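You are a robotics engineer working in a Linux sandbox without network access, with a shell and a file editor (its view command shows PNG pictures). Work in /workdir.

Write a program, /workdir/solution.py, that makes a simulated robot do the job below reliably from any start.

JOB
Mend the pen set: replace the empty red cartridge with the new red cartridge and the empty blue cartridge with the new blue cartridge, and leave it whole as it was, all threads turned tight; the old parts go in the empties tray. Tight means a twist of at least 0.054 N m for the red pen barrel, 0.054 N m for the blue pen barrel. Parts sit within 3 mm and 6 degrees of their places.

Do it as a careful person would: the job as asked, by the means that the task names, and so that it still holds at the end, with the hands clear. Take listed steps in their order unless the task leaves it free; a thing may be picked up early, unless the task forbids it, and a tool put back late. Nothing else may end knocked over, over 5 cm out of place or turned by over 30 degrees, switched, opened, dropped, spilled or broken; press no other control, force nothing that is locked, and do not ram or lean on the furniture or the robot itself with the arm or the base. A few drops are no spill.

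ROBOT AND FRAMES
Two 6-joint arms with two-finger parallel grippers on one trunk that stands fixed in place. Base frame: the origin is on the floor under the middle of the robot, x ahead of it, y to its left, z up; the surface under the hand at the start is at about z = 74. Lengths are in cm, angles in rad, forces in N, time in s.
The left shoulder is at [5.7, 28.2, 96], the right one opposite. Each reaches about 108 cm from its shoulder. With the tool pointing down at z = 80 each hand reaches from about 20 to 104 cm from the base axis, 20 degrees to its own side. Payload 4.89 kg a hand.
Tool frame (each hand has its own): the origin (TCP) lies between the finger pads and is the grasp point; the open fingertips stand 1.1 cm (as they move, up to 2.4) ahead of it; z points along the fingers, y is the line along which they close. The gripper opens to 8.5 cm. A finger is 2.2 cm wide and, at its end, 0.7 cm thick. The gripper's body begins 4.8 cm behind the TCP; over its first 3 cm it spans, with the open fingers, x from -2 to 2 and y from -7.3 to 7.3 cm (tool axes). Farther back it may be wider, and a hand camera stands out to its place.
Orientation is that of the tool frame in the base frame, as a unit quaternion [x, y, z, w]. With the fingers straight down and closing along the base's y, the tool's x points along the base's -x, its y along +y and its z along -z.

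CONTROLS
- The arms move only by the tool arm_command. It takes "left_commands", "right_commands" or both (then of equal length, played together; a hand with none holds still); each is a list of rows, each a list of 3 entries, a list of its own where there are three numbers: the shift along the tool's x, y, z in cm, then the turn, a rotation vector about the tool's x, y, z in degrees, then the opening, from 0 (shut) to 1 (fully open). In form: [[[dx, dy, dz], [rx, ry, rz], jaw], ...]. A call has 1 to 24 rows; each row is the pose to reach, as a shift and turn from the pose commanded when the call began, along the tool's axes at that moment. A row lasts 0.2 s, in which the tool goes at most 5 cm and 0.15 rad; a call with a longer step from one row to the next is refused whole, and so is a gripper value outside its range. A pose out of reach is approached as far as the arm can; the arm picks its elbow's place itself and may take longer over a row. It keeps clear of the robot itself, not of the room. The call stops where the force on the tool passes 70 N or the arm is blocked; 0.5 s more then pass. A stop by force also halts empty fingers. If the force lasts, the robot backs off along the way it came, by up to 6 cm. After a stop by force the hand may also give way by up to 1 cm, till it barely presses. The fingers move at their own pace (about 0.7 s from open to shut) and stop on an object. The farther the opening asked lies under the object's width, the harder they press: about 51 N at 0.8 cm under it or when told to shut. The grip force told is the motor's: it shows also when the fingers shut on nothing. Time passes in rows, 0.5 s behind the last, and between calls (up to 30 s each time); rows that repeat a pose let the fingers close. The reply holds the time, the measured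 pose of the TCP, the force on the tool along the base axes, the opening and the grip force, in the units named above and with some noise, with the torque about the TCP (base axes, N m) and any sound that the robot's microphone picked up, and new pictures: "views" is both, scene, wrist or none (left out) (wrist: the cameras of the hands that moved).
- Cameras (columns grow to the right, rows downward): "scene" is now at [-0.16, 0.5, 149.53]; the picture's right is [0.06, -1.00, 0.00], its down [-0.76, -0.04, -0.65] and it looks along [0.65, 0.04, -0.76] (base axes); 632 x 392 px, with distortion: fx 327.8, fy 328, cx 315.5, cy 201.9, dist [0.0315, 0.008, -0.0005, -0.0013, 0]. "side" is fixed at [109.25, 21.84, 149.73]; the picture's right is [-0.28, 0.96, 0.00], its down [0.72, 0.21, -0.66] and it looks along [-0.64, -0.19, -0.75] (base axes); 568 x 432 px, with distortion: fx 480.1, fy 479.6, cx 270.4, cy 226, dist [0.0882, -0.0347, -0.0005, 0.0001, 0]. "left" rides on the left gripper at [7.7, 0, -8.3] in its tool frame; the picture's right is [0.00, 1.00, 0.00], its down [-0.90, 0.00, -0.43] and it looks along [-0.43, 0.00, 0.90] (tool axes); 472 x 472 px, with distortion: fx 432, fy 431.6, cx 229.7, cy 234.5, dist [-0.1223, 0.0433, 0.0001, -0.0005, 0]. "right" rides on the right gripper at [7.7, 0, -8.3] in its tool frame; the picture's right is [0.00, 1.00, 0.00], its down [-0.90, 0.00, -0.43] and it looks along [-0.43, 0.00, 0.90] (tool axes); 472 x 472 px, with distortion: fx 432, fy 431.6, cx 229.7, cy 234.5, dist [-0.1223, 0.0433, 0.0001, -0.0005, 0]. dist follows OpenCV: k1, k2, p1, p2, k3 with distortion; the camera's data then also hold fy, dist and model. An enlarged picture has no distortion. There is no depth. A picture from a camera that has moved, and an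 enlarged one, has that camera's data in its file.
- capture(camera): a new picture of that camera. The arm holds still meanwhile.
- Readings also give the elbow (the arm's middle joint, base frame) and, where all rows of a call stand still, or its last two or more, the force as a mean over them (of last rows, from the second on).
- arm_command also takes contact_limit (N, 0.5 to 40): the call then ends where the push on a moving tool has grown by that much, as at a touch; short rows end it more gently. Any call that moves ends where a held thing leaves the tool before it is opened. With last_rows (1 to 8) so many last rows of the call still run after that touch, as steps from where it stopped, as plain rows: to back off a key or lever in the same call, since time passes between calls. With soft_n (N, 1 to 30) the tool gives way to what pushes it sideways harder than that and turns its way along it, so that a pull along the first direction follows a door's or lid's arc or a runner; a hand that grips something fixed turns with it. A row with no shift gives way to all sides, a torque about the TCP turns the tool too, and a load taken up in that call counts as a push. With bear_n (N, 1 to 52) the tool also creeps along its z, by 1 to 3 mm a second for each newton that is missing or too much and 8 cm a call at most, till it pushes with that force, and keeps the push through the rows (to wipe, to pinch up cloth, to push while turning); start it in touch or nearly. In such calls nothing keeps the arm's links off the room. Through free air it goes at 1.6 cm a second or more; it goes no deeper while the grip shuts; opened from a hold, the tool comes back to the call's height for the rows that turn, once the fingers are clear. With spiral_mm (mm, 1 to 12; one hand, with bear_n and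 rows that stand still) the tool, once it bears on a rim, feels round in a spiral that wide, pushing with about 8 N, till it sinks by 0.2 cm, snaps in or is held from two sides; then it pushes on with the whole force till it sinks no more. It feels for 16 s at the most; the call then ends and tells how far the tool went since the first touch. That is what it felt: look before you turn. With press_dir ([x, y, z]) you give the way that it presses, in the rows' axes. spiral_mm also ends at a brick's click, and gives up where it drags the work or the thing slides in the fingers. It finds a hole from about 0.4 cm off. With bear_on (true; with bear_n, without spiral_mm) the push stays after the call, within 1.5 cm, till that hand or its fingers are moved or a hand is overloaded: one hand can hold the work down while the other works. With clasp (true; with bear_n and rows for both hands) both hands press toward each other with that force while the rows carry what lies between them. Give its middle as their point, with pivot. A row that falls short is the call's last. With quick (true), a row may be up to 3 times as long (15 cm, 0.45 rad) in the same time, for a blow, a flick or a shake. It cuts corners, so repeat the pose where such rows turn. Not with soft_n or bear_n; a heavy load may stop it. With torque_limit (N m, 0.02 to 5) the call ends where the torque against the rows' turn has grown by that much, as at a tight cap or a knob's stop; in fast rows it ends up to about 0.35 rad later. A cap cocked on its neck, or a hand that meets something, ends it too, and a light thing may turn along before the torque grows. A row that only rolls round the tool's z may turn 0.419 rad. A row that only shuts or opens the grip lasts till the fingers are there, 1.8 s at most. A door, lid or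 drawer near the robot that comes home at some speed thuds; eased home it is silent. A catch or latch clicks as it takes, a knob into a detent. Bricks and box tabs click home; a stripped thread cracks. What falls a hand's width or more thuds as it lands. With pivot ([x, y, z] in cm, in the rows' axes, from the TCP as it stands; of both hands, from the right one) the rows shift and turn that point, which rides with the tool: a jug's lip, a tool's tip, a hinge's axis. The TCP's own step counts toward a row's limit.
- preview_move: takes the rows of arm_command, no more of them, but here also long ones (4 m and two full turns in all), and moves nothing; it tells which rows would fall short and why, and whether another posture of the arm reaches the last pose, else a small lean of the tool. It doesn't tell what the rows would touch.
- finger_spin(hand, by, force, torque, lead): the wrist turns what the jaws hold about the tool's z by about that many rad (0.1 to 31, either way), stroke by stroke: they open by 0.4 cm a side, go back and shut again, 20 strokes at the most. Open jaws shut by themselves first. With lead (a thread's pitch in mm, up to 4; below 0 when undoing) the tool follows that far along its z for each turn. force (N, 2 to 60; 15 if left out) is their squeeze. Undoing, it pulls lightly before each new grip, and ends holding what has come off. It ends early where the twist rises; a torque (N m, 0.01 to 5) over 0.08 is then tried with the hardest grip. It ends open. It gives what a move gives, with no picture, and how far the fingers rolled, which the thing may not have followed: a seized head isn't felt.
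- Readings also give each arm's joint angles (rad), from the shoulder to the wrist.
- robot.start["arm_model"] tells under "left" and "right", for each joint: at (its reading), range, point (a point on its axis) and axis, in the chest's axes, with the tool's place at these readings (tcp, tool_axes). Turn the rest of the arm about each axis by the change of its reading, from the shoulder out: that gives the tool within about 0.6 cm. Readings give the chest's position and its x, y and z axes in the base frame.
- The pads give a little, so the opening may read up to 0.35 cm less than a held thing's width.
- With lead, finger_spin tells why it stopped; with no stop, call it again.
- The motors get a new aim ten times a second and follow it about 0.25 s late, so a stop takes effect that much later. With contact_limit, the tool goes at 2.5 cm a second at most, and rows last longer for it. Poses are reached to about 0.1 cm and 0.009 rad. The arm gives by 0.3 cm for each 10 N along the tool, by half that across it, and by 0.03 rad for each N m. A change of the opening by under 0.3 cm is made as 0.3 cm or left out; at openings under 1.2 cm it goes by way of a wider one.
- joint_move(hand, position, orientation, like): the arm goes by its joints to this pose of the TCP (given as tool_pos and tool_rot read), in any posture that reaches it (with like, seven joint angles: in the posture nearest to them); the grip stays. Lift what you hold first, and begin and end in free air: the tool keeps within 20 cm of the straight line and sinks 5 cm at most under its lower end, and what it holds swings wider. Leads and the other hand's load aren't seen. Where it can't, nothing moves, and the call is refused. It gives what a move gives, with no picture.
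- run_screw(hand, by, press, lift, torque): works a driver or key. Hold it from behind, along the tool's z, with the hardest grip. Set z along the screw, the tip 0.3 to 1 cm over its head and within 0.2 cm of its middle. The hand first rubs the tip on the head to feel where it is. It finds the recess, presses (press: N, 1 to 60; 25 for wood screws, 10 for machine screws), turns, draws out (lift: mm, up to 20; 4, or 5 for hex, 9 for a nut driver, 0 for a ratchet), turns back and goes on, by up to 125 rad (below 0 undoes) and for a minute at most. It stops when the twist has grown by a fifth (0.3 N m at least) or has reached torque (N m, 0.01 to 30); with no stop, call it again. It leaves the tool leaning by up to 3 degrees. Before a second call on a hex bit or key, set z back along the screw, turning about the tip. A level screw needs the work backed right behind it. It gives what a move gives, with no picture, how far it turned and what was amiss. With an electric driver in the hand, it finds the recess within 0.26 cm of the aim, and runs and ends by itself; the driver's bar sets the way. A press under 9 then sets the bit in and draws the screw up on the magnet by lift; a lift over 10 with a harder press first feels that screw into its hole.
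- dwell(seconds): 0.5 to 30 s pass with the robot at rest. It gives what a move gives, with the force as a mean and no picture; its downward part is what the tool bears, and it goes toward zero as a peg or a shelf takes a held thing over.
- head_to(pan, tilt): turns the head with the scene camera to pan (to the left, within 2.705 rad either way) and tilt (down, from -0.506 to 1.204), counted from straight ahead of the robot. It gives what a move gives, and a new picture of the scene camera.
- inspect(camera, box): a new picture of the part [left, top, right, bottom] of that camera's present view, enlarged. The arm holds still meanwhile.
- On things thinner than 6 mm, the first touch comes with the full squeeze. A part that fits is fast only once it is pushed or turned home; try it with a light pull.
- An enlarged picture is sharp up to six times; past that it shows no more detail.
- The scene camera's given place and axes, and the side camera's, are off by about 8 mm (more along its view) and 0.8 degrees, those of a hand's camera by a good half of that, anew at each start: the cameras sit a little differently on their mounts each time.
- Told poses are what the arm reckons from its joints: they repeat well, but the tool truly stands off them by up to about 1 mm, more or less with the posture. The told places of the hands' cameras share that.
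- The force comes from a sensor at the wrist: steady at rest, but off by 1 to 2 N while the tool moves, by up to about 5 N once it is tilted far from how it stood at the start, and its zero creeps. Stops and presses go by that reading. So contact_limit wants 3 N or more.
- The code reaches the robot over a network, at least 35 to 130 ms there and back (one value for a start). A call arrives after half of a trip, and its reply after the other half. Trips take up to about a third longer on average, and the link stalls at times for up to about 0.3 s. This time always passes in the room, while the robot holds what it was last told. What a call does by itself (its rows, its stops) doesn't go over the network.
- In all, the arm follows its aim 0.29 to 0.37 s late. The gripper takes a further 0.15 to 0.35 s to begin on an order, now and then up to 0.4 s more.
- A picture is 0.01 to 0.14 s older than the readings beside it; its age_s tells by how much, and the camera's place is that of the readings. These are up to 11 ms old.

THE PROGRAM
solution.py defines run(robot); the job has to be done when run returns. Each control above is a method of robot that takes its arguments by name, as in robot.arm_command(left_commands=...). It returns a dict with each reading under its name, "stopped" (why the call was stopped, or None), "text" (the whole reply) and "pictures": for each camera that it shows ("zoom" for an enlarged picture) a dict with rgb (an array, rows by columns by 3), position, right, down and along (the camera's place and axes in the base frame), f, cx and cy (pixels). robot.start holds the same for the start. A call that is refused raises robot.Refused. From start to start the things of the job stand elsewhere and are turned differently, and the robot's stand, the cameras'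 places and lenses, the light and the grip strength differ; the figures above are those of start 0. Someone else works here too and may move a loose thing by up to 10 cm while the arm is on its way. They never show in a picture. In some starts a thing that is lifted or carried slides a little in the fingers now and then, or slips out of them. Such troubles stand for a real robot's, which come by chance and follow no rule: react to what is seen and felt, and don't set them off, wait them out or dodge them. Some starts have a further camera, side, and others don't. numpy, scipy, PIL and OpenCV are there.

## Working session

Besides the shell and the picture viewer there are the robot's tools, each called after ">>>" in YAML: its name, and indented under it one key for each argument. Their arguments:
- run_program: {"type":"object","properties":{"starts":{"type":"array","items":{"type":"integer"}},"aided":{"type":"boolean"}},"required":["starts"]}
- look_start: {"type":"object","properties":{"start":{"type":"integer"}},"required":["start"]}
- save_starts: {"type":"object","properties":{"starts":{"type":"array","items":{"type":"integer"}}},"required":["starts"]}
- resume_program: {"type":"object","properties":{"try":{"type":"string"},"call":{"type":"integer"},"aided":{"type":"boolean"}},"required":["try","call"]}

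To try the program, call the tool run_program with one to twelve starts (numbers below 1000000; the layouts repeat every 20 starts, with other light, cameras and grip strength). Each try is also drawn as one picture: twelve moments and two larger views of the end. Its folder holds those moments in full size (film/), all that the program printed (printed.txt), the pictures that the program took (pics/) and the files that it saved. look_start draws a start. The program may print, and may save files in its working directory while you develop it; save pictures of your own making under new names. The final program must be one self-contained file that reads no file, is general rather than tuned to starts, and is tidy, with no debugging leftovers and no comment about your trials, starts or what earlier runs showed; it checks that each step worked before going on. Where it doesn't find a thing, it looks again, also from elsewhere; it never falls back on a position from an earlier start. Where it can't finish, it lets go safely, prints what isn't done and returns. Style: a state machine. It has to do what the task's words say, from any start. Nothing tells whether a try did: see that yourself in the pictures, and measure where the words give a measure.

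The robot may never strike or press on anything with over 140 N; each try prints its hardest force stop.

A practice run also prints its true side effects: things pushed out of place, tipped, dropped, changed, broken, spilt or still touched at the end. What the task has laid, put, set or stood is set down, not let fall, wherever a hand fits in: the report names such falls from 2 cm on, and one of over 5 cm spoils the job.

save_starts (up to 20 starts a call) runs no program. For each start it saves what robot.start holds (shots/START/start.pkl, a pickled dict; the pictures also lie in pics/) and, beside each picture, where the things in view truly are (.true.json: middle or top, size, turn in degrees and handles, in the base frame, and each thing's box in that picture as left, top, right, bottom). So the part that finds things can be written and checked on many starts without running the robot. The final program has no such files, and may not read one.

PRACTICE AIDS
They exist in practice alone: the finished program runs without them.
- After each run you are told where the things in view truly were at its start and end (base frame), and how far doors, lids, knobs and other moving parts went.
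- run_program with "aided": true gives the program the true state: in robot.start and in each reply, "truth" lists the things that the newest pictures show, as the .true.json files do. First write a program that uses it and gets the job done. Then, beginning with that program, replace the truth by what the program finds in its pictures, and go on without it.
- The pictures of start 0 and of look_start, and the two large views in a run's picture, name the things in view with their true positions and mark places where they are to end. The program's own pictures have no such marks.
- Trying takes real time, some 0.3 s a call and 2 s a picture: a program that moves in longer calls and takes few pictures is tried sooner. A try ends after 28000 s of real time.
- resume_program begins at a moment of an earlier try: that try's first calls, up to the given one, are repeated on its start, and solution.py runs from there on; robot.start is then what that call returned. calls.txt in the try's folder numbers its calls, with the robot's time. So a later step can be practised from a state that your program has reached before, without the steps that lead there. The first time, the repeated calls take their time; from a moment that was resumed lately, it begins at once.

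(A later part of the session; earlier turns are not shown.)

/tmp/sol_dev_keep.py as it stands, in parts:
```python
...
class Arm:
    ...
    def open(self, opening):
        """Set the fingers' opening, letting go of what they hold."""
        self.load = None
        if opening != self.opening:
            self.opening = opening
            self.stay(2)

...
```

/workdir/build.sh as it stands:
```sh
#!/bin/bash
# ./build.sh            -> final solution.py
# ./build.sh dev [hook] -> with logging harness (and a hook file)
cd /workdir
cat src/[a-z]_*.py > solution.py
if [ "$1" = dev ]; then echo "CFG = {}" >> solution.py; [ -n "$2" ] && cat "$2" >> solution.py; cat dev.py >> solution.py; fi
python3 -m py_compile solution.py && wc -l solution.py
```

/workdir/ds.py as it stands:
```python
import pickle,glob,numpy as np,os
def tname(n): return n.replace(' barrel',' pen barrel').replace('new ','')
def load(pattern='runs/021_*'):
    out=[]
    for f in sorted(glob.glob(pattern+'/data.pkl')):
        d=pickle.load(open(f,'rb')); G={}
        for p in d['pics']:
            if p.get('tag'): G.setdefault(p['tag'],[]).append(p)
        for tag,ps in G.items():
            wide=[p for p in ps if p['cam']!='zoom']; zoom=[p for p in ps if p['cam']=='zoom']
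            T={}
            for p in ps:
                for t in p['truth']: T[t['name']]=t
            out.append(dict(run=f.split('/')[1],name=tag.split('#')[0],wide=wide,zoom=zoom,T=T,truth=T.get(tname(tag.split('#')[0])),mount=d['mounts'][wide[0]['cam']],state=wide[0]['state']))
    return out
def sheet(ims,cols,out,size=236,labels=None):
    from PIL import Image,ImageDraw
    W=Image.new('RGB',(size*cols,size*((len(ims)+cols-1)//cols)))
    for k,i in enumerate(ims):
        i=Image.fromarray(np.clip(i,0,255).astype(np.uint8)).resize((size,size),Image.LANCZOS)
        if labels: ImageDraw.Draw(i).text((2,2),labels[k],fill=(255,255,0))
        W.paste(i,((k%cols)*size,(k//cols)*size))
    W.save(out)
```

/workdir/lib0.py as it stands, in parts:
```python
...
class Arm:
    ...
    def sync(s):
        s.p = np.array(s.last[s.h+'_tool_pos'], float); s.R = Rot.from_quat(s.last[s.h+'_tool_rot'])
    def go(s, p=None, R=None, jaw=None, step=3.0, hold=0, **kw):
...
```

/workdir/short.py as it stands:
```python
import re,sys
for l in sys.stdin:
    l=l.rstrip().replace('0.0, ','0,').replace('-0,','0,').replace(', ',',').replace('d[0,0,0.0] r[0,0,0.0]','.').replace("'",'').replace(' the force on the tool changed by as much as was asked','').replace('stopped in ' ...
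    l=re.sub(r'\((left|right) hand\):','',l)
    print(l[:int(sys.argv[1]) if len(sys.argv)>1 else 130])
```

```bash
cd /workdir; cut -c1-330 runs/023_start1/log.txt
```

```text
start {'name': 'pen stand', 'centre': [61.4, -2.5, 77.3], 'size': [18.0, 10.0, 5.0], 'yaw': -99.0, 'tilt': 0, 'foot_top_z': [74.8, 79.8]}
start {'name': 'red nib section', 'centre': [62.0, 1.6, 79.3], 'size': [1.6, 1.5, 4.1], 'yaw': -99.0, 'tilt': 0, 'foot_top_z': [77.2, 81.3]}
start {'name': 'red cartridge', 'centre': [62.1, 1.6, 83.9], 'size': [0.7, 0.7, 3.8], 'yaw': -77.0, 'tilt': 0, 'foot_top_z': [82.0, 85.8]}
start {'name': 'blue nib section', 'centre': [60.7, -6.7, 79.3], 'size': [1.6, 1.5, 4.1], 'yaw': -99.0, 'tilt': 0, 'foot_top_z': [77.2, 81.3]}
[62.03  1.64 86.19]
probe +0.00 +0.00 from [ 0.01 -0.01] to [-0.04  0.01] z 85.34 F [-0.2, -0.3, 0.4] 0.71 on the tool changed by as much as was asked; the commanded pose now lies on the row's line, as far along as the tool got
touch {'name': 'pen stand', 'centre': [61.4, -2.5, 77.3], 'size': [18.0, 10.0, 5.0], 'yaw': -99.0, 'tilt': 0, 'foot_top_z': [74.8, 79.8]}
touch {'name': 'red nib section', 'centre': [62.0, 1.6, 79.3], 'size': [1.6, 1.5, 4.1], 'yaw': -99.0, 'tilt': 0, 'foot_top_z': [77.2, 81.3]}
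touch {'name': 'red cartridge', 'centre': [62.0, 1.6, 83.0], 'size': [0.7, 0.7, 3.8], 'yaw': -77.0, 'tilt': 0, 'foot_top_z': [81.1, 84.9]}
touch {'name': 'blue nib section', 'centre': [60.7, -6.7, 79.3], 'size': [1.6, 1.5, 4.1], 'yaw': -99.0, 'tilt': 0, 'foot_top_z': [77.2, 81.3]}
probe +0.10 +0.00 from [ 0.19 -0.02] to [0.14 0.  ] z 85.23 F [-0.5, 0.1, 0.6] 0.71 
probe +0.05 +0.09 from [0.02 0.08] to [ 0.13 -0.02] z 85.27 F [0.3, -1.0, -0.1] 0.71 
probe -0.05 +0.09 from [-0.08  0.2 ] to [-0.08  0.2 ] z 85.48 F [0.1, -0.1, 1.0] 0.71 
probe -0.10 +0.00 from [-0.19 -0.01] to [-0.16  0.  ] z 85.48 F [-0.1, -0.1, 1.0] 0.71 
probe -0.05 -0.09 from [-0.09 -0.09] to [ 0.04 -0.02] z 85.23 F [0.7, 0.5, 1.0] 0.71 
probe +0.05 -0.09 from [ 0.   -0.17] to [ 0.04 -0.03] z 85.29 F [0.3, 0.7, -0.2] 0.71 
probe +0.20 +0.00 from [ 0.1  -0.05] to [ 0.06 -0.05] z 85.35 F [-1.6, 0.5, 0.2] 0.71 
probe +0.14 +0.14 from [0.22 0.15] to [0.14 0.04] z 85.21 F [-3.4, -3.3, 2.0] 0.71 
probe +0.00 +0.20 from [0.08 0.33] to [0.09 0.35] z 85.46 F [-0.1, 0.1, 0.6] 0.71 
probe -0.14 +0.14 from [-0.18  0.1 ] to [-0.21  0.13] z 85.44 F [0.5, 0.2, 0.9] 0.71 
probe -0.20 +0.00 from [-0.19 -0.07] to [-0.19 -0.07] z 85.47 F [0.0, -0.1, 1.1] 0.71 
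probe -0.14 -0.14 from [-0.09 -0.16] to [-0.06 -0.1 ] z 85.14 F [0.5, 0.2, 0.3] 0.71 
probe -0.00 -0.20 from [-0.01 -0.18] to [ 0.06 -0.03] z 85.18 F [1.2, 2.8, 0.5] 0.71 
probe +0.14 -0.14 from [ 0.05 -0.33] to [ 0.04 -0.32] z 85.46 F [-0.1, -0.1, 0.6] 0.71 
probe +0.33 +0.00 from [ 0.32 -0.02] to [ 0.31 -0.02] z 85.47 F [-0.1, -0.3, 1.2] 0.71 
probe +0.23 +0.23 from [0.24 0.32] to [0.23 0.3 ] z 85.47 F [0.1, -0.4, 0.8] 0.71 
probe +0.00 +0.33 from [0.03 0.28] to [0.03 0.3 ] z 85.47 F [0.1, -0.2, 0.8] 0.71 
probe -0.23 +0.23 from [-0.29  0.16] to [-0.3  0.2] z 85.46 F [-0.3, 0.4, 1.3] 0.71 
probe -0.33 +0.00 from [-0.28 -0.01] to [-0.3  -0.01] z 85.46 F [0.0, 0.6, 0.5] 0.71 
probe -0.23 -0.23 from [-0.19 -0.18] to [-0.17 -0.18] z 85.48 F [-0.3, -0.1, 0.8] 0.71 
probe -0.00 -0.33 from [-0.06 -0.42] to [-0.09 -0.4 ] z 85.48 F [-0.2, 0.0, 0.9] 0.71 
probe +0.23 -0.23 from [ 0.24 -0.21] to [ 0.26 -0.2 ] z 85.47 F [-0.3, 0.1, 0.8] 0.71 
probe +0.50 +0.00 from [0.49 0.02] to [0.53 0.03] z 85.48 F [-0.4, -0.3, 0.9] 0.71 
probe +0.00 +0.50 from [-0.02  0.44] to [-0.01  0.46] z 85.46 F [-0.3, -0.2, 0.9] 0.71 
probe -0.50 +0.00 from [-0.53  0.02] to [-0.52  0.02] z 85.46 F [-0.3, -0.3, 1.1] 0.71 
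probe -0.00 -0.50 from [ 0.   -0.47] to [ 0.01 -0.47] z 85.46 F [-0.5, 0.1, 0.8] 0.71 
end {'name': 'pen stand', 'centre': [61.4, -2.5, 77.3], 'size': [18.0, 10.0, 5.0], 'yaw': -99.0, 'tilt': 0, 'foot_top_z': [74.8, 79.8]}
end {'name': 'red nib section', 'centre': [62.0, 1.6, 79.3], 'size': [1.6, 1.5, 4.1], 'yaw': -99.0, 'tilt': 0, 'foot_top_z': [77.2, 81.3]}
end {'name': 'red cartridge', 'centre': [62.0, 1.1, 83.4], 'size': [0.7, 0.7, 3.8], 'yaw': -76.0, 'tilt': 2, 'foot_top_z': [81.5, 85.3]}
end {'name': 'blue nib section', 'centre': [60.7, -6.7, 79.3], 'size': [1.6, 1.5, 4.1], 'yaw': -99.0, 'tilt': 0, 'foot_top_z': [77.2, 81.3]}
```

```bash
cd /workdir; cat lib0.py > solution.py; cat >> solution.py <<'E'
def run(robot):
    L=open('log.txt','w')
    def log(*a): print(*a,file=L,flush=True)
    a=Arm(robot,'right'); a.jaw=0.0
    c=a.p.copy(); R=a.R
    def st(r): return '(%+.2f,%+.2f) %.2f F%s %s'%(*(np.array(r['right_tool_pos'])-c)[:2],r['right_tool_pos'][2],np.round(r['right_wrist_force']).astype(int).tolist(),r.get('heard') or '')
    def cmd(rows,**k):
        r=robot.arm_command(right_commands=[[list(map(float,d)),list(map(float,t)),0.0] for d,t in rows],**k); a.last=r; a.sync(); return r
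    Z=np.zeros(3)
    z0=85.75
    def twist(n): return cmd([(Z,[0,0,t]) for t in (10,20,10,0,-10,-20,-10,0,10,20,10,0)],bear_n=n)
    def push(n): return cmd([(Z,Z)]*8,bear_n=n)
    def soft(n): return cmd([(Z,Z)]*8,bear_n=n,soft_n=1.0)
    def spiral(n): return cmd([(Z,Z)]*4,bear_n=n,spiral_mm=1.5)
    for name,f,n in (('twist',twist,8),('push',push,12),('soft',soft,10),('spiral',spiral,12)):
        for dx,dy in [(0,0),(0.18,0.05),(-0.04,-0.14)]:
            a.go([c[0]+dx,c[1]+dy,z0],R,step=0.5,hold=1)
            r=a.go([c[0]+dx,c[1]+dy,84.0],R,step=0.2,contact_limit=4.0); t0=r['t']; out=st(r)
            for k in range(2):
                try: r=f(n)
                except robot.Refused as e: out+=' REF '+str(e); break
                out+=' -> '+st(r)
                if r['right_tool_pos'][2]<84.85: break
            log(name,dx,dy,out,'%.0fs'%(r['t']-t0))
            r=a.go([a.p[0],a.p[1],z0+.3],a.R,step=0.3)
    r=robot.capture(camera='right')
    for t in r['truth']:
        if t['name'] in ('red cartridge','red nib section'): log(t)
    log(a.p)
E
```

```text
(no output)
```

>>> resume_program:
  try: "022_start1"
  call: 173
  aided: true

```text
start 1: the program ran to its end; ended at 446 s after 53 calls; force stops 0; side effects: tp ink red is still touched; picture: runs/024_start1/film.png
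truly, at the start (base frame, cm): pen stand middle [61.3, -2.6, 77.3], turned -99.0 degrees; red nib section middle [61.9, 1.6, 79.3], turned -99.0 degrees; red cartridge middle [62.4, -26.3, 77.1], turned -90.0 degrees; red pen barrel middle [61.9, 1.6, 84.2], turned -99.0 degrees; blue nib section middle [60.6, -6.7, 79.3], turned -99.0 degrees; blue cartridge middle [66.8, -18.2, 77.1], turned -90.0 degrees; blue pen barrel middle [60.6, -6.7, 84.2], turned -99.0 degrees; empties tray top [60.1, 18.2, 75.2], turned -90.0 degrees; black cartridge middle [62.4, -22.3, 77.1], turned -90.0 degrees; green cartridge middle [62.4, -18.3, 77.1], turned -90.0 degrees; cartridge holder middle [64.6, -22.2, 75.6], turned -90.0 degrees; empties tray middle [60.1, 18.2, 76.0], turned -90.0 degrees; barrel rest middle [70.1, 18.3, 76.2], turned -90.0 degrees; tester pen leaflet middle [89.2, 0.3, 87.3], turned -91.0 degrees; teal work mat middle [63.6, -1.7, 74.4], turned -90.0 degrees
truly, at the end (base frame, cm): pen stand middle [61.1, -2.8, 77.3], turned -98.0 degrees; red nib section middle [61.7, 1.3, 79.3], turned -98.0 degrees; red cartridge middle [61.9, 1.3, 83.5], turned -77.0 degrees; red pen barrel middle [70.1, 21.4, 79.2], turned 152.0 degrees; blue nib section middle [60.6, -7.0, 79.3], turned -98.0 degrees; blue cartridge middle [67.0, -18.0, 77.1], turned -90.0 degrees; blue pen barrel middle [60.6, -7.0, 84.2], turned -97.0 degrees; empty red cartridge middle [60.2, 18.3, 75.6], turned -89.0 degrees; empties tray top [60.1, 18.2, 75.2], turned -90.0 degrees; teal work mat middle [63.6, -1.8, 74.4], turned -90.0 degrees; empties tray middle [60.1, 18.2, 76.0], turned -90.0 degrees; green cartridge middle [62.5, -18.0, 77.1], turned -90.0 degrees; barrel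 rest middle [70.1, 18.3, 76.2], turned -90.0 degrees; black cartridge middle [62.5, -22.0, 77.1], turned -91.0 degrees; cartridge holder middle [64.7, -22.0, 75.6], turned -91.0 degrees; tester pen leaflet middle [89.2, 0.3, 87.3], turned -91.0 degrees
```

```bash
cd /workdir; cut -c1-330 runs/024_start1/log.txt
```

```text
twist 0 0 (-0.04,-0.02) 85.29 F[0, 0, 1]  -> (-0.04,+0.01) 84.93 F[-2, -1, 6]  -> (-0.01,-0.02) 84.74 F[-2, -2, 8]  6s
twist 0.18 0.05 (+0.03,+0.05) 85.18 F[-4, -4, 1]  -> (+0.04,+0.06) 84.84 F[-6, -4, 7]  3s
twist -0.04 -0.14 (+0.04,+0.00) 85.23 F[0, 0, 0]  -> (+0.05,-0.03) 84.82 F[-1, 0, 6]  3s
push 0 0 (+0.05,+0.04) 85.21 F[0, 0, 0]  -> (+0.07,+0.04) 84.82 F[-3, 0, 11]  2s
push 0.18 0.05 (+0.08,+0.04) 85.17 F[0, 0, 0]  -> (+0.11,+0.02) 84.84 F[-5, 0, 12]  2s
push -0.04 -0.14 (+0.04,-0.04) 85.17 F[1, 3, 0]  -> (+0.08,-0.02) 84.83 F[-2, 4, 12]  2s
soft 0 0 (+0.04,-0.01) 85.14 F[1, 3, 0]  -> (+0.05,+0.01) 84.85 F[1, 1, 10]  -> (+0.08,+0.03) 84.84 F[1, 1, 10]  5s
soft 0.18 0.05 (+0.10,-0.01) 85.18 F[0, 0, 0]  -> (+0.12,+0.00) 85.03 F[0, 1, 10]  -> (+0.12,-0.01) 85.03 F[1, 1, 10]  5s
soft -0.04 -0.14 (+0.00,-0.07) 85.14 F[2, 2, 1]  -> (+0.03,+0.00) 85.04 F[2, 2, 10]  -> (+0.05,+0.04) 85.03 F[1, 0, 10]  5s
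spiral 0 0 (-0.03,-0.06) 85.15 F[0, 0, 0]  -> (-0.09,-0.06) 84.73 F[4, 0, 7]  17s
spiral 0.18 0.05 (-0.03,-0.01) 85.10 F[-3, -1, 0]  -> (-0.10,-0.01) 84.72 F[3, 4, 7]  17s
spiral -0.04 -0.14 (-0.14,-0.12) 85.12 F[1, 3, 0]  -> (-0.13,-0.08) 84.76 F[-4, 5, 9]  17s
{'name': 'red nib section', 'centre': [61.7, 1.3, 79.3], 'size': [1.6, 1.5, 4.1], 'yaw': -98.0, 'tilt': 0, 'foot_top_z': [77.2, 81.3]}
{'name': 'red cartridge', 'centre': [61.9, 1.3, 83.5], 'size': [0.7, 0.7, 3.8], 'yaw': -77.0, 'tilt': 6, 'foot_top_z': [81.6, 85.4]}
[61.9   1.56 86.05]
```

```bash
cd /workdir; grep -h -B0 "snap" runs/018*/log.txt runs/02[02]*/log.txt | python3 short.py 110 | head -30; for f in runs/018*/log.txt runs/02[02]*/log.txt; do grep -B1 snap $f | grep -v snap | grep -o "F\[.*\] Tz" | tr '\n' ' '; done; echo
cat lib0.py > solution.py; cat >> solution.py <<'E'
def run(robot):
    L=open('log.txt','w')
    def log(*a): print(*a,file=L,flush=True)
    a=Arm(robot,'right'); a.jaw=0.0
    c=a.p.copy(); R=a.R
    def st(r): return '(%+.2f,%+.2f) %.2f F%s %s'%(*(np.array(r['right_tool_pos'])-c)[:2],r['right_tool_pos'][2],np.round(r['right_wrist_force']).astype(int).tolist(),r.get('heard') or '')
    def snap(tag):
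        r=robot.capture(camera='right')
        for t in r['truth']:
            if t['name'] in ('red cartridge','red nib section'): log(tag,t)
    r=a.go([c[0]-0.05,c[1]-0.12,84.0],R,step=0.2,contact_limit=4.0); log(st(r)); snap('touch')
    a.go(jaw=0.24,hold=2); snap('open')
    a.go([c[0]-0.05,c[1]-0.12,88.6],R); a.go(jaw=0.0,hold=2); snap('up')
    r=a.go([c[0]-0.05,c[1]-0.12,85.6],R,step=0.2,contact_limit=4.0); log(st(r)); snap('touch')
    for k in range(5):
        r=a.go(a.p-[0,0,0.3],hold=3); log(st(r))
        if 'snap' in str(r.get('heard')): break
    a.go(a.p+[0,0,3]); snap('end')
E
```

```text
  #140 t261 R n4 d[0,0,0.21] r[0,0,0.0]  -> [61.0,9.4,86.22] F[-0.9,-0.46,19.75] Tz0.0 w0.0 snap
--
  #879 t1141 R n4 d[0,0,0.21] r[0,0,0.0]  -> [60.74,0.93,86.2] F[0.19,-0.68,16.02] Tz0.02 w0.0 snap
--
  #156 t296 R n4 d[0,0,0.3] r[0,0,0.0]  -> [62.59,-1.03,86.18] F[-4.15,-1.84,30.34] Tz0.01 w0.0/31 snap
--
  #302 t590 R n4 d[0,0,0.3] r[0,0,0.0]  -> [66.4,-8.7,86.17] F[-0.58,0.39,17.47] Tz0.01 w0.0/31 snap
--
  #124 t231 R n4 d[0,0,0.3] r[0,0,0.0]  -> [68.94,15.58,86.21] F[-1.59,0.3,20.57] Tz0.0 w0.0/40 snap
--
  #273 t522 R n4 d[0,0,0.3] r[0,0,0.0]  -> [68.94,7.16,86.17] F[-0.82,0.18,22.2] Tz0.01 w0.0/40 snap
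--
  #119 t239 L n4 d[0,0,0.3] r[0,0,0.0]  -> [61.19,9.03,86.22] F[-0.87,0.28,19.78] Tz0.02 w0.0/41 snap
--
  #286 t532 L n4 d[0,0,0.28] r[0,0,0.0]  -> [62.19,1.69,86.23] F[-3.7,2.88,40.5] Tz-0.01 w0.0/43 snap
--
  #423 t802 R n4 d[0,0,0.3] r[0,0,0.0]  -> [61.02,-6.35,86.29] F[-0.6,0.5,21.64] Tz0.0 w0.0/43 snap
--
  #240 t484 R n4 d[0,0,0.3] r[0,0,0.0]  -> [78.09,-3.89,86.09] F[0.38,0.92,25.95] Tz0.02 w0.0/30 snap
--
  #426 t857 R n4 d[0,0,0.3] r[0,0,0.0]  -> [77.61,-12.34,86.21] F[0.33,-0.9,20.24] Tz0.04 w0.0/30 snap
--
  #220 t402 R n4 d[0,0,0.3] r[0,0,0.0]  -> [75.08,-4.12,86.3] F[-0.58,0.42,15.77] Tz0.02 w0.0/37 snap
--
  #404 t651 L n4 d[0,0,0.3] r[0,0,0.0]  -> [79.07,9.51,86.2] F[-1.59,-0.18,22.31] Tz0.02 w0.0/41 snap
--
  #116 t239 L n4 d[0,0,0.3] r[0,0,0.0]  -> [67.49,8.43,86.24] F[-0.2,0.72,14.6] Tz0.0 w0.0/41 snap
--
  #152 t287 L n4 d[0,0,0.3] r[0,0,0.0]  -> [72.06,4.73,86.21] F[-1.99,-0.86,20.44] Tz0.02 w0.0/41 snap
--
F[-0.26, -0.49, 19.6] Tz F[0.63, -0.76, 16.27] Tz F[-4.03, -1.38, 32.71] Tz F[-0.81, 0.36, 16.54] Tz F[-1.54, 0.66, 22.5] Tz F[-1.37, -0.04, 23.78] Tz F[-0.53, 0.27, 18.75] Tz F[-4.03, 2.51, 42.29] Tz F[-0.81, 0.49, 21.97] Tz F[0.83, 0.49, 27.94] Tz F[0.42, -0.87, 18.98] Tz F[-0.14, 0.16, 15.34] Tz F[-1.12, -0.33, 21.87] Tz F[0.25, 0.55, 15.76] Tz F[-1.44, -0.86, 20.26] Tz F[-0.68, -0.17, 23.79] Tz 
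```

>>> resume_program:
  try: "022_start1"
  call: 173
  aided: true

```text
start 1: the program ran to its end; ended at 329 s after 16 calls; force stops 0; side effects: none; picture: runs/025_start1/film.png
truly, at the start (base frame, cm): pen stand middle [61.3, -2.6, 77.3], turned -99.0 degrees; red nib section middle [61.9, 1.6, 79.3], turned -99.0 degrees; red cartridge middle [62.4, -26.3, 77.1], turned -90.0 degrees; red pen barrel middle [61.9, 1.6, 84.2], turned -99.0 degrees; blue nib section middle [60.6, -6.7, 79.3], turned -99.0 degrees; blue cartridge middle [66.8, -18.2, 77.1], turned -90.0 degrees; blue pen barrel middle [60.6, -6.7, 84.2], turned -99.0 degrees; empties tray top [60.1, 18.2, 75.2], turned -90.0 degrees; black cartridge middle [62.4, -22.3, 77.1], turned -90.0 degrees; green cartridge middle [62.4, -18.3, 77.1], turned -90.0 degrees; cartridge holder middle [64.6, -22.2, 75.6], turned -90.0 degrees; empties tray middle [60.1, 18.2, 76.0], turned -90.0 degrees; barrel rest middle [70.1, 18.3, 76.2], turned -90.0 degrees; tester pen leaflet middle [89.2, 0.3, 87.3], turned -91.0 degrees; teal work mat middle [63.6, -1.7, 74.4], turned -90.0 degrees
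truly, at the end (base frame, cm): pen stand middle [61.4, -2.5, 77.3], turned -99.0 degrees; red nib section middle [62.0, 1.6, 79.3], turned -99.0 degrees; red cartridge middle [62.0, 1.6, 82.5], turned -77.0 degrees; red pen barrel middle [70.1, 21.4, 79.2], turned 152.0 degrees; blue nib section middle [60.7, -6.7, 79.3], turned -99.0 degrees; blue cartridge middle [66.9, -18.0, 77.1], turned -90.0 degrees; blue pen barrel middle [60.7, -6.7, 84.2], turned -99.0 degrees; empty red cartridge middle [60.2, 18.4, 75.6], turned -89.0 degrees; empties tray top [60.1, 18.3, 75.2], turned -90.0 degrees; teal work mat middle [63.6, -1.7, 74.4], turned -90.0 degrees; empties tray middle [60.1, 18.3, 76.0], turned -90.0 degrees; green cartridge middle [62.5, -17.9, 77.1], turned -90.0 degrees; barrel rest middle [70.1, 18.3, 76.2], turned -90.0 degrees; black cartridge middle [62.5, -22.0, 77.1], turned -91.0 degrees; cartridge holder middle [64.7, -22.0, 75.6], turned -91.0 degrees; tester pen leaflet middle [89.2, 0.3, 87.3], turned -91.0 degrees
```

```bash
cd /workdir; cut -c1-330 runs/025_start1/log.txt
```

```text
(-0.01,-0.02) 85.34 F[0, 0, 0] 
touch {'name': 'red nib section', 'centre': [62.0, 1.6, 79.3], 'size': [1.6, 1.5, 4.1], 'yaw': -99.0, 'tilt': 0, 'foot_top_z': [77.2, 81.3]}
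touch {'name': 'red cartridge', 'centre': [62.0, 1.6, 83.1], 'size': [0.7, 0.7, 3.8], 'yaw': -77.0, 'tilt': 0, 'foot_top_z': [81.2, 85.0]}
open {'name': 'red nib section', 'centre': [62.0, 1.6, 79.3], 'size': [1.6, 1.5, 4.1], 'yaw': -99.0, 'tilt': 0, 'foot_top_z': [77.2, 81.3]}
open {'name': 'red cartridge', 'centre': [62.0, 1.6, 83.1], 'size': [0.7, 0.7, 3.8], 'yaw': -77.0, 'tilt': 0, 'foot_top_z': [81.2, 85.0]}
up {'name': 'red nib section', 'centre': [62.0, 1.6, 79.3], 'size': [1.6, 1.5, 4.1], 'yaw': -99.0, 'tilt': 0, 'foot_top_z': [77.2, 81.3]}
up {'name': 'red cartridge', 'centre': [62.0, 1.6, 83.1], 'size': [0.7, 0.7, 3.8], 'yaw': -77.0, 'tilt': 0, 'foot_top_z': [81.2, 85.0]}
(-0.09,-0.02) 87.36 F[0, 0, 0] 
touch {'name': 'red nib section', 'centre': [62.0, 1.6, 79.3], 'size': [1.6, 1.5, 4.1], 'yaw': -99.0, 'tilt': 0, 'foot_top_z': [77.2, 81.3]}
touch {'name': 'red cartridge', 'centre': [62.0, 1.6, 82.9], 'size': [0.7, 0.7, 3.8], 'yaw': -77.0, 'tilt': 0, 'foot_top_z': [81.0, 84.8]}
(-0.06,+0.00) 87.33 F[0, 0, 5] 
(-0.09,+0.00) 87.21 F[0, 0, 10] 
(-0.05,+0.01) 86.93 F[0, 0, 9] 
(+0.00,+0.00) 86.89 F[0, 0, 14] 
(+0.08,+0.00) 86.81 F[0, 0, 18] 
end {'name': 'red nib section', 'centre': [62.0, 1.6, 79.3], 'size': [1.6, 1.5, 4.1], 'yaw': -99.0, 'tilt': 0, 'foot_top_z': [77.2, 81.3]}
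end {'name': 'red cartridge', 'centre': [62.0, 1.6, 82.5], 'size': [0.7, 0.7, 3.8], 'yaw': -77.0, 'tilt': 1, 'foot_top_z': [80.6, 84.4]}
```

```bash
cd /workdir; ls -d runs/013* runs/014* | tr '\n' ' '; ls runs/014_start7; for s in 7 27 47 21; do echo "## $s"; cat runs/014_start$s/log.txt 2>/dev/null | cut -c1-170 | head -24; done; tail -50 runs/014_start7/solution.py
```

```text
runs/013_start0 runs/013_start1 runs/013_start10 runs/013_start11 runs/013_start2 runs/013_start3 runs/013_start4 runs/013_start5 runs/013_start6 runs/013_start7 runs/013_start8 runs/013_start9 runs/014_start12 runs/014_start13 runs/014_start14 runs/014_start15 runs/014_start16 runs/014_start17 runs/014_start18 runs/014_start19 runs/014_start21 runs/014_start27 runs/014_start47 runs/014_start7 calls.txt
film
film.png
log.txt
pics
printed.txt
solution.py
## 7
red cartridge grip 41.7 [ 0.   -0.03 -2.41] 0 0.7 79.51   
red cartridge lift1 42.6 [ 0.01  0.01 -2.38] 0 0.7 81.98   
red cartridge lift2 43.5 [ 0.01 -0.01 -2.4 ] 0 0.7 85.0   
red cartridge lift3 44.8 [ 0.02  0.   -2.41] 0 0.7 94.01   
red cartridge carry 46.9 [-0.02  0.02 -2.47] 0 0.7 93.97   
red cartridge back 49.1 [-0.02 -0.03 -2.4 ] 0 0.7 94.0   
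red cartridge low 50.6 [-0.05 -0.05 -2.4 ] 0 0.7 83.0   
red cartridge down 52.7 [-0.05 -0.03 -2.41] 0 0.7 79.51   
blue cartridge grip 60.5 [-0.02 -0.01 -2.4 ] 0 0.7 79.5   
blue cartridge lift1 61.5 [-0.11 -0.02 -2.4 ] 0 0.7 82.0   
blue cartridge lift2 62.4 [-0.11 -0.03 -2.4 ] 0 0.7 85.0   
blue cartridge lift3 63.7 [-0.09 -0.01 -2.39] 0 0.7 93.99   
blue cartridge carry 65.8 [-0.08 -0.03 -2.37] 0 0.7 93.97   
blue cartridge back 67.9 [-0.07 -0.03 -2.4 ] 0 0.7 94.0   
blue cartridge low 69.5 [-0.03  0.04 -2.4 ] 0 0.7 83.0   
blue cartridge down 71.6 [-0.08  0.04 -2.4 ] 0 0.7 79.5   
green cartridge grip 79.2 [ 0.03 -0.04 -2.42] 0 0.7 79.52   
green cartridge lift1 80.2 [-0.07 -0.03 -2.41] 0 0.7 82.01   
green cartridge lift2 81.1 [-0.07 -0.04 -2.38] 0 0.7 84.98   
green cartridge lift3 82.4 [ 0.02 -0.02 -2.38] 0 0.7 94.08   
green cartridge carry 84.6 [-0.01 -0.02 -2.4 ] 0 0.7 94.0   
green cartridge back 86.7 [-0.06 -0.02 -2.44] 0 0.7 94.04   
green cartridge low 88.2 [-0.03 -0.03 -2.44] 0 0.7 83.04   
green cartridge down 90.3 [-0.03 -0.02 -2.43] 0 0.7 79.53   
## 27
red cartridge grip 41.5 [ 0.01 -0.03 -2.38] 0 0.71 79.48   
red cartridge lift1 42.5 [-0.04 -0.02 -2.38] 0 0.71 81.98   
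red cartridge lift2 43.3 [-0.02 -0.02 -2.39] 0 0.71 84.99   
red cartridge lift3 44.6 [-0.02  0.   -2.37] 0 0.71 93.97   
red cartridge carry 46.7 [-0.05  0.04 -2.38] 0 0.71 93.98   
red cartridge back 48.8 [-0.03 -0.03 -2.41] 0 0.71 94.01   
red cartridge low 50.3 [-0.04 -0.02 -2.35] 0 0.71 82.95   
red cartridge down 52.8 [-0.01  0.   -2.38] 0 0.71 79.48 stopped in row 2 (right hand): the force on the tool changed by as much as was asked; the commanded pose now lies
blue cartridge grip 60.5 [ 0.   -0.04 -2.42] 0 0.71 79.52   
blue cartridge lift1 61.4 [-0.08 -0.02 -2.36] 0 0.71 82.06   
blue cartridge lift2 62.2 [ 0.   -0.01 -2.4 ] 0 0.71 85.0   
blue cartridge lift3 63.5 [-0.09  0.01 -2.41] 0 0.71 94.01   
blue cartridge carry 65.6 [-0.08  0.04 -2.41] 0 0.71 94.01   
blue cartridge back 67.8 [-0.11 -0.02 -2.45] 0 0.71 94.05   
blue cartridge low 69.3 [-0.02  0.06 -2.37] 0 0.71 82.97   
blue cartridge down 71.4 [ 0.02  0.06 -2.44] 0 0.71 79.54   
green cartridge grip 78.9 [-0.01  0.04 -2.4 ] 0 0.71 79.5   
green cartridge lift1 79.8 [-0.13  0.06 -2.39] 0 0.71 81.99   
green cartridge lift2 80.7 [-0.1   0.04 -2.39] 0 0.71 84.99   
green cartridge lift3 82.0 [-0.09  0.08 -2.44] 0 0.71 94.04   
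green cartridge carry 84.1 [-0.09 -0.02 -2.38] 0 0.71 93.98   
green cartridge back 86.2 [-0.08 -0.01 -2.44] 0 0.71 94.04   
green cartridge low 87.7 [-0.09  0.08 -2.42] 0 0.71 83.02   
green cartridge down 89.8 [-0.08  0.07 -2.41] 0 0.71 79.51   
## 47
red cartridge grip 40.5 [-0.02  0.05 -2.41] 0 0.73 79.51   
red cartridge lift1 41.3 [-0.05 -0.04 -2.41] 0 0.73 82.01   
red cartridge lift2 42.2 [-0.03 -0.03 -2.42] 0 0.73 85.02   
red cartridge lift3 43.5 [-0.1  -0.02 -2.45] 0 0.73 94.05   
red cartridge carry 45.5 [-0.03  0.02 -2.43] 0 0.73 94.03   
red cartridge back 47.6 [-0.02 -0.03 -2.4 ] 0 0.73 94.1   
red cartridge low 49.0 [-0.03  0.05 -2.41] 0 0.73 83.01   
red cartridge down 51.1 [ 0.    0.06 -2.4 ] 0 0.73 79.5   
blue cartridge grip 58.8 [ 0.    0.04 -2.44] 0 0.73 79.54   
blue cartridge lift1 59.7 [ 0.03  0.03 -2.4 ] 0 0.73 82.1   
blue cartridge lift2 60.6 [ 0.01  0.04 -2.39] 0 0.73 84.99   
blue cartridge lift3 61.8 [ 0.02  0.05 -2.44] 0 0.73 94.04   
blue cartridge carry 63.9 [-0.05  0.07 -2.38] 0 0.73 93.98   
blue cartridge back 66.0 [ 0.01  0.02 -2.46] 0 0.73 94.06   
blue cartridge low 67.4 [ 0.04  0.02 -2.45] 0 0.73 83.05   
blue cartridge down 69.5 [-0.06 -0.03 -2.46] 0 0.73 79.56   
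green cartridge grip 76.7 [ 0.03  0.02 -2.45] 0 0.73 79.55   
green cartridge lift1 77.5 [ 0.01  0.03 -2.41] 0 0.73 82.01   
green cartridge lift2 78.4 [ 0.02  0.04 -2.47] 0 0.73 85.07   
green cartridge lift3 79.6 [ 0.02  0.04 -2.48] 0 0.73 94.08   
green cartridge carry 81.7 [ 0.04  0.04 -2.43] 0 0.73 94.03   
green cartridge back 83.8 [-0.02  0.01 -2.45] 0 0.73 94.05   
green cartridge low 85.2 [-0.04 -0.05 -2.5 ] 0 0.73 83.0   
green cartridge down 87.3 [-0.01 -0.04 -2.46] 0 0.73 79.56   
## 21
red cartridge grip 41.1 [-0.02  0.   -2.4 ] 0 0.71 79.5   
red cartridge lift1 42.0 [-0.01 -0.01 -2.43] 0 0.71 82.03   
red cartridge lift2 43.0 [-0.05 -0.02 -2.43] 0 0.71 85.03   
red cartridge lift3 44.3 [ 0.   -0.02 -2.4 ] 0 0.71 94.0   
red cartridge carry 46.4 [ 0.    0.01 -2.38] 0 0.71 93.98   
red cartridge back 48.5 [ 0.02  0.06 -2.42] 0 0.71 94.02   
red cartridge low 50.1 [ 0.01 -0.02 -2.41] 0 0.71 83.01   
red cartridge down 52.2 [-0.03 -0.01 -2.42] 0 0.71 79.52   
blue cartridge grip 60.3 [-0.02  0.05 -2.39] 0 0.71 79.49   
blue cartridge lift1 61.2 [ 0.02 -0.06 -2.36] 0 0.71 82.06   
blue cartridge lift2 62.2 [-0.03 -0.03 -2.38] 0 0.71 85.08   
blue cartridge lift3 63.5 [-0.02 -0.02 -2.42] 0 0.71 94.02   
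blue cartridge carry 65.6 [ 0.05  0.02 -2.39] 0 0.71 93.99   
blue cartridge back 67.7 [-0.01 -0.04 -2.33] 0 0.71 94.03   
blue cartridge low 69.3 [-0.01  0.05 -2.34] 0 0.71 83.04   
blue cartridge down 71.4 [-0.03  0.05 -2.41] 0 0.71 79.51   
green cartridge grip 78.9 [ 0.01  0.   -2.41] 0 0.71 79.51   
green cartridge lift1 79.8 [-0.01  0.   -2.41] 0 0.71 82.01   
green cartridge lift2 80.7 [-0.01 -0.01 -2.38] 0 0.71 84.98   
green cartridge lift3 82.0 [ 0.06  0.02 -2.42] 0 0.71 94.02   
green cartridge carry 84.2 [-0.02  0.06 -2.37] 0 0.71 93.97   
green cartridge back 86.3 [ 0.02  0.   -2.41] 0 0.71 94.01   
green cartridge low 87.8 [ 0.06  0.02 -2.41] 0 0.71 83.01   
green cartridge down 89.9 [ 0.09  0.01 -2.43] 0 0.71 79.53   
    return ' | '.join(l for l in r['text'].split('\n') if not l.startswith((o,'chest','head',h+'_elbow',h+'_joint')))
def mini(tag, r, h):
    extra = {k:v for k,v in r.items() if k not in ('text','pictures','truth','t','stopped') and not k.startswith(('left','right','chest','head','stopped'))}
    print(tag, 't', r['t'], r[h+'_tool_pos'], 'F', r[h+'_wrist_force'], r.get(h+'_mean force',''), 'T', r[h+'_wrist_torque'], 'w', r[h+'_grip_width'], r[h+'_finger_force'], (r['stopped'] or '')[:90], extra or '')
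def tr(r, *names):
    for t in r['truth']:
        if t['name'] in names and 'centre' in t: print('   ', t['name'], t['centre'], 'yaw', t['yaw'], 'tilt', t['tilt'], t['foot_top_z'])

LOG=open('log.txt','w')
def log(*a): print(*a,file=LOG,flush=True)
def T(r):
    return {t['name']: t for t in r['truth'] if 'centre' in t}
def run(robot):
    known = T(robot.start); held=[None]
    def upd(r, tag):
        for n,t in T(r).items():
            if n in known and np.linalg.norm(np.subtract(t['centre'],known[n]['centre']))>0.4 and n!=held[0]:
                log('MOVED', tag, 't', r.get('t'), n, known[n]['centre'], known[n]['yaw'], '->', t['centre'], t['yaw'])
            known[n]=t
    upd(robot.capture(camera='scene'),'s')
    R=Arm(robot,'right'); L=Arm(robot,'left')
    st=np.array(known['pen stand']['centre']); ho=np.array(known['cartridge holder']['centre'])
    upd(L.go([st[0],st[1],97],down(0),views='both'),'L1')
    for nm in ('red pen barrel','blue pen barrel'):
        b=known[nm]['centre']
        upd(L.go([b[0],b[1],92],down(0),views='wrist'),'L2')
        b=known[nm]['centre']
        L.go([b[0],b[1],92],jaw=0.35,hold=2); L.go([b[0],b[1],85]); L.go(jaw=0); L.go(jaw=0.35); upd(L.go([b[0],b[1],93],views='wrist'),'L3')
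    for nm in ('barrel rest','empties tray'):
        b=known[nm]['centre']
        upd(L.go([b[0],b[1],93],views='wrist'),'L4'); b=known[nm]['centre']; L.go([b[0],b[1],93]); upd(L.go([b[0],b[1],82],views='wrist'),'L5'); L.go([b[0],b[1],95])
    L.go([st[0]-5,st[1]+30,100])
    upd(R.go([ho[0],ho[1],92],down(0),views='both'),'R1')
    for n in ('red cartridge','blue cartridge','green cartridge'):
        c=known[n]['centre']
        upd(R.go([c[0],c[1],85],down(0),jaw=0.25,views='wrist',hold=1),'R2')
        c=known[n]['centre']
        R.go([c[0],c[1],85]); R.go([c[0],c[1],79.5],hold=1); r=R.go(jaw=0,views='wrist'); upd(r,'grip'); held[0]=n
        def rel(r,tag):
            upd(r,tag); t=T(r).get(n)
            if t is None: log(n,tag,'unseen',r['right_grip_width'],r['stopped']); return
            d=np.subtract(t['centre'],r['right_tool_pos'])
            log(n,tag,r['t'],d.round(2),t['tilt'],r['right_grip_width'],r['right_tool_pos'][2],r['stopped'] or '', r.get('heard',''), 'ODD' if np.abs(d-[0,0,-2.4]).max()>0.17 or t['tilt'] else '')
        rel(r,'grip')
        for tag,p,kw in (('lift1',[c[0],c[1],82],{}),('lift2',[c[0],c[1],85],{}),('lift3',[c[0],c[1],94],{}),('carry',[c[0]-9,c[1]+16,94],{}),('back',[c[0],c[1],94],{}),('low',[c[0],c[1],83],{}),('down',[c[0],c[1],79.5],dict(contact_limit=4))):
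            if R.last['right_grip_width']>0.55: rel(R.go(p,views='wrist',**kw),tag)
            else:
                robot.dwell(seconds=1); rel(R.go(views='both'),'lost'); break
        R.go(jaw=0.25); R.go([R.p[0],R.p[1],max(R.p[2],86)]); held[0]=None
    upd(robot.capture(camera='scene'),'end')
```

```bash
cd /workdir
./build.sh; time python3 t_find.py empty; grep -h -E "FIND empty|DROP empty" runs/022*/log.txt | cut -c1-170
```

```text
1507 solution.py
 4 s10     empty red  t  0 | wide 1.32 err 7.37 tilt 101 | zoom 1.66 err 0.1,0.1 tilt   2 FLIP
 5 s10     empty blue t 90 | wide 1.54 err 0.12 tilt  90 | zoom 1.68 err 0.1,-0.0 tilt  90
 9 s11     empty red  t 90 | wide 1.60 err 0.18 tilt  90 | zoom 1.72 err 0.1,-0.0 tilt  90
10 s11     empty blue t 90 | wide 1.42 err 0.26 tilt  90 | zoom 1.52 err 0.3,-0.0 tilt  90
16 s13     empty red  t 90 | wide 1.52 err 0.11 tilt  90 | zoom 1.79 err 0.1,-0.0 tilt  90
17 s13     empty blue t 90 | wide 0.98 err 0.19 tilt  90 | zoom 1.10 err 0.2,0.0 tilt  90
23 s15     empty red  t 90 | wide 1.85 err 0.15 tilt  90 | zoom 1.96 err 0.1,-0.0 tilt  90
24 s15     empty blue t  0 | wide 0.87 err 0.07 tilt   1 | zoom 1.21 err 0.1,0.1 tilt   1
29 s19     empty red  t 90 | wide 1.63 err 0.05 tilt  90 | zoom 1.76 err 0.1,-0.0 tilt  90
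30 s19     empty blue t 90 | wide 1.17 err 5.50 tilt 132 | zoom 1.44 err 0.0,0.0 tilt  90
35 s2      empty red  t 90 | wide 1.70 err 0.10 tilt  90 | zoom 1.96 err 0.1,-0.0 tilt  90
36 s2      empty blue t 90 | wide 1.00 err 0.16 tilt  90 | zoom 1.41 err 0.1,-0.0 tilt  90
40 s3      empty red  t 90 | wide 1.60 err 0.19 tilt  90 | zoom 1.81 err 0.1,-0.0 tilt  90
41 s3      empty blue t180 | wide 0.90 err 0.24 tilt 179 | zoom 0.79 err 0.4,-0.4 tilt 115
46 s4      empty red  t 90 | wide 1.93 err 0.09 tilt  90 | zoom 1.98 err 0.1,-0.0 tilt  90
47 s4      empty blue t131 | wide 1.35 err 0.05 tilt 133 | zoom 1.56 err 0.1,0.0 tilt 133
51 s5      empty red  t 90 | wide 1.60 err 0.09 tilt  90 | zoom 1.80 err 0.1,-0.0 tilt  90
52 s5      empty blue t  0 | wide 0.79 err 0.16 tilt   1 | zoom 1.17 err 0.1,0.1 tilt   1
57 s9      empty red  t 90 | wide 1.89 err 0.16 tilt  90 | zoom 1.99 err 0.1,-0.0 tilt  90
58 s9      empty blue t 90 | wide 1.23 err 0.07 tilt  90 | zoom 1.39 err 0.1,-0.0 tilt  90
   DROP empty red cartridge at row 9
   FIND empty red cartridge reach 15.0 fit 0.76 mid [61.54 16.58 77.12] slope 2 way -32 (1s) TRUE ([61.6, 16.5, 77.1], 0, 94)
   FIND empty red cartridge reach 5.0 fit 1.40 mid [61.56 16.58 77.18] slope 1 way 65 (1s) TRUE ([61.6, 16.5, 77.1], 0, 108)
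   DROP empty red cartridge at row 2
   FIND empty red cartridge reach 15.0 fit 0.72 mid [67.35 -6.77 79.63] slope 17 way -71 (1s) TRUE ([65.9, -3.2, 78.9], 0, 133)
   FIND empty red cartridge reach 5.0 fit 0.77 mid [67.6  -6.99 80.08] slope 171 way 63 (1s) TRUE ([65.9, -3.2, 78.9], 0, 147)
   FIND empty red cartridge reach 25.0 fit 0.68 mid [67.51 -7.33 80.14] slope 172 way -64 (2s) TRUE ([65.9, -3.2, 78.9], 0, 157)
   FIND empty red cartridge reach 5.0 fit 0.78 mid [67.77 -7.2  79.86] slope 10 way 180 (2s) TRUE ([65.9, -3.2, 78.9], 0, 171)
   DROP empty blue cartridge at row 0
   FIND empty blue cartridge reach 15.0 fit 0.71 mid [ 75.63 -12.39  79.53] slope 173 way 45 (1s) TRUE ([75.5, -12.6, 82.9], 3, 348)
   FIND empty blue cartridge reach 5.0 fit 0.74 mid [ 75.31 -12.49  79.36] slope 15 way 6 (1s) TRUE ([75.5, -12.6, 82.9], 3, 362)
   FIND empty blue cartridge reach 25.0 fit 0.86 mid [ 76.17 -27.4   78.02] slope 143 way 155 (2s) TRUE ([75.5, -12.6, 82.9], 3, 372)
   FIND empty blue cartridge reach 5.0 fit 1.49 mid [ 76.41 -27.49  78.51] slope 175 way 99 (1s) TRUE ([75.5, -12.6, 82.9], 3, 386)
   DROP empty red cartridge at row 4
   FIND empty red cartridge reach 15.0 fit 0.73 mid [70.71  7.59 77.37] slope 178 way -71 (1s) TRUE ([70.7, 7.5, 76.7], 0, 94)
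   FIND empty red cartridge reach 5.0 fit 1.58 mid [70.7   7.6  76.76] slope 1 way 136 (1s) TRUE ([70.7, 7.5, 76.7], 0, 110)
   FIND empty red cartridge reach 15.0 fit 0.79 mid [70.72  7.57 76.93] slope 0 way -104 (1s) TRUE ([70.7, 7.5, 76.7], 0, 124)
   FIND empty red cartridge reach 5.0 fit 1.60 mid [70.72  7.57 76.81] slope 1 way 166 (1s) TRUE ([70.7, 7.5, 76.7], 0, 140)
   FIND empty red cartridge reach 15.0 fit 0.78 mid [70.68  7.57 76.94] slope 0 way -55 (1s) TRUE ([70.7, 7.5, 76.7], 0, 153)
   FIND empty red cartridge reach 5.0 fit 1.65 mid [70.71  7.57 76.78] slope 1 way 62 (1s) TRUE ([70.7, 7.5, 76.7], 0, 169)
   FIND empty red cartridge reach 15.0 fit 0.77 mid [70.71  7.55 76.86] slope 1 way 59 (1s) TRUE ([70.7, 7.5, 76.7], 0, 182)
   FIND empty red cartridge reach 5.0 fit 1.63 mid [70.72  7.55 76.78] slope 1 way -149 (1s) TRUE ([70.7, 7.5, 76.7], 0, 198)
   FIND empty red cartridge reach 15.0 fit 0.77 mid [70.71  7.55 76.87] slope 1 way 38 (1s) TRUE ([70.7, 7.5, 76.7], 0, 211)
   FIND empty red cartridge reach 5.0 fit 1.61 mid [70.69  7.57 76.83] slope 1 way -168 (1s) TRUE ([70.7, 7.5, 76.7], 0, 227)
   FIND empty red cartridge reach 15.0 fit 0.78 mid [70.71  7.55 76.93] slope 0 way 108 (1s) TRUE ([70.7, 7.5, 76.7], 0, 240)
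   FIND empty red cartridge reach 5.0 fit 1.56 mid [70.73  7.54 76.84] slope 0 way 177 (1s) TRUE ([70.7, 7.5, 76.7], 0, 256)
   FIND empty red cartridge reach 15.0 fit 0.79 mid [70.71  7.55 76.91] slope 0 way 13 (1s) TRUE ([70.7, 7.5, 76.7], 0, 269)
   FIND empty red cartridge reach 5.0 fit 1.63 mid [70.72  7.56 76.85] slope 1 way 76 (1s) TRUE ([70.7, 7.5, 76.7], 0, 285)
   FIND empty red cartridge reach 15.0 fit 0.76 mid [70.72  7.59 76.86] slope 0 way -71 (1s) TRUE ([70.7, 7.5, 76.7], 0, 298)
   FIND empty red cartridge reach 5.0 fit 1.61 mid [70.72  7.56 76.83] slope 1 way -147 (1s) TRUE ([70.7, 7.5, 76.7], 0, 314)
   FIND empty red cartridge reach 15.0 fit 0.78 mid [70.71  7.57 76.92] slope 0 way -58 (1s) TRUE ([70.7, 7.5, 76.7], 0, 327)
   FIND empty red cartridge reach 5.0 fit 1.63 mid [70.71  7.56 76.79] slope 1 way 178 (1s) TRUE ([70.7, 7.5, 76.7], 0, 343)
   FIND empty red cartridge reach 15.0 fit 0.78 mid [70.7   7.55 76.93] slope 0 way -127 (1s) TRUE ([70.7, 7.5, 76.7], 0, 356)
   FIND empty red cartridge reach 5.0 fit 1.63 mid [70.71  7.57 76.78] slope 1 way 39 (1s) TRUE ([70.7, 7.5, 76.7], 0, 372)
real	0m27.902s
user	0m43.611s
sys	0m5.320s
```

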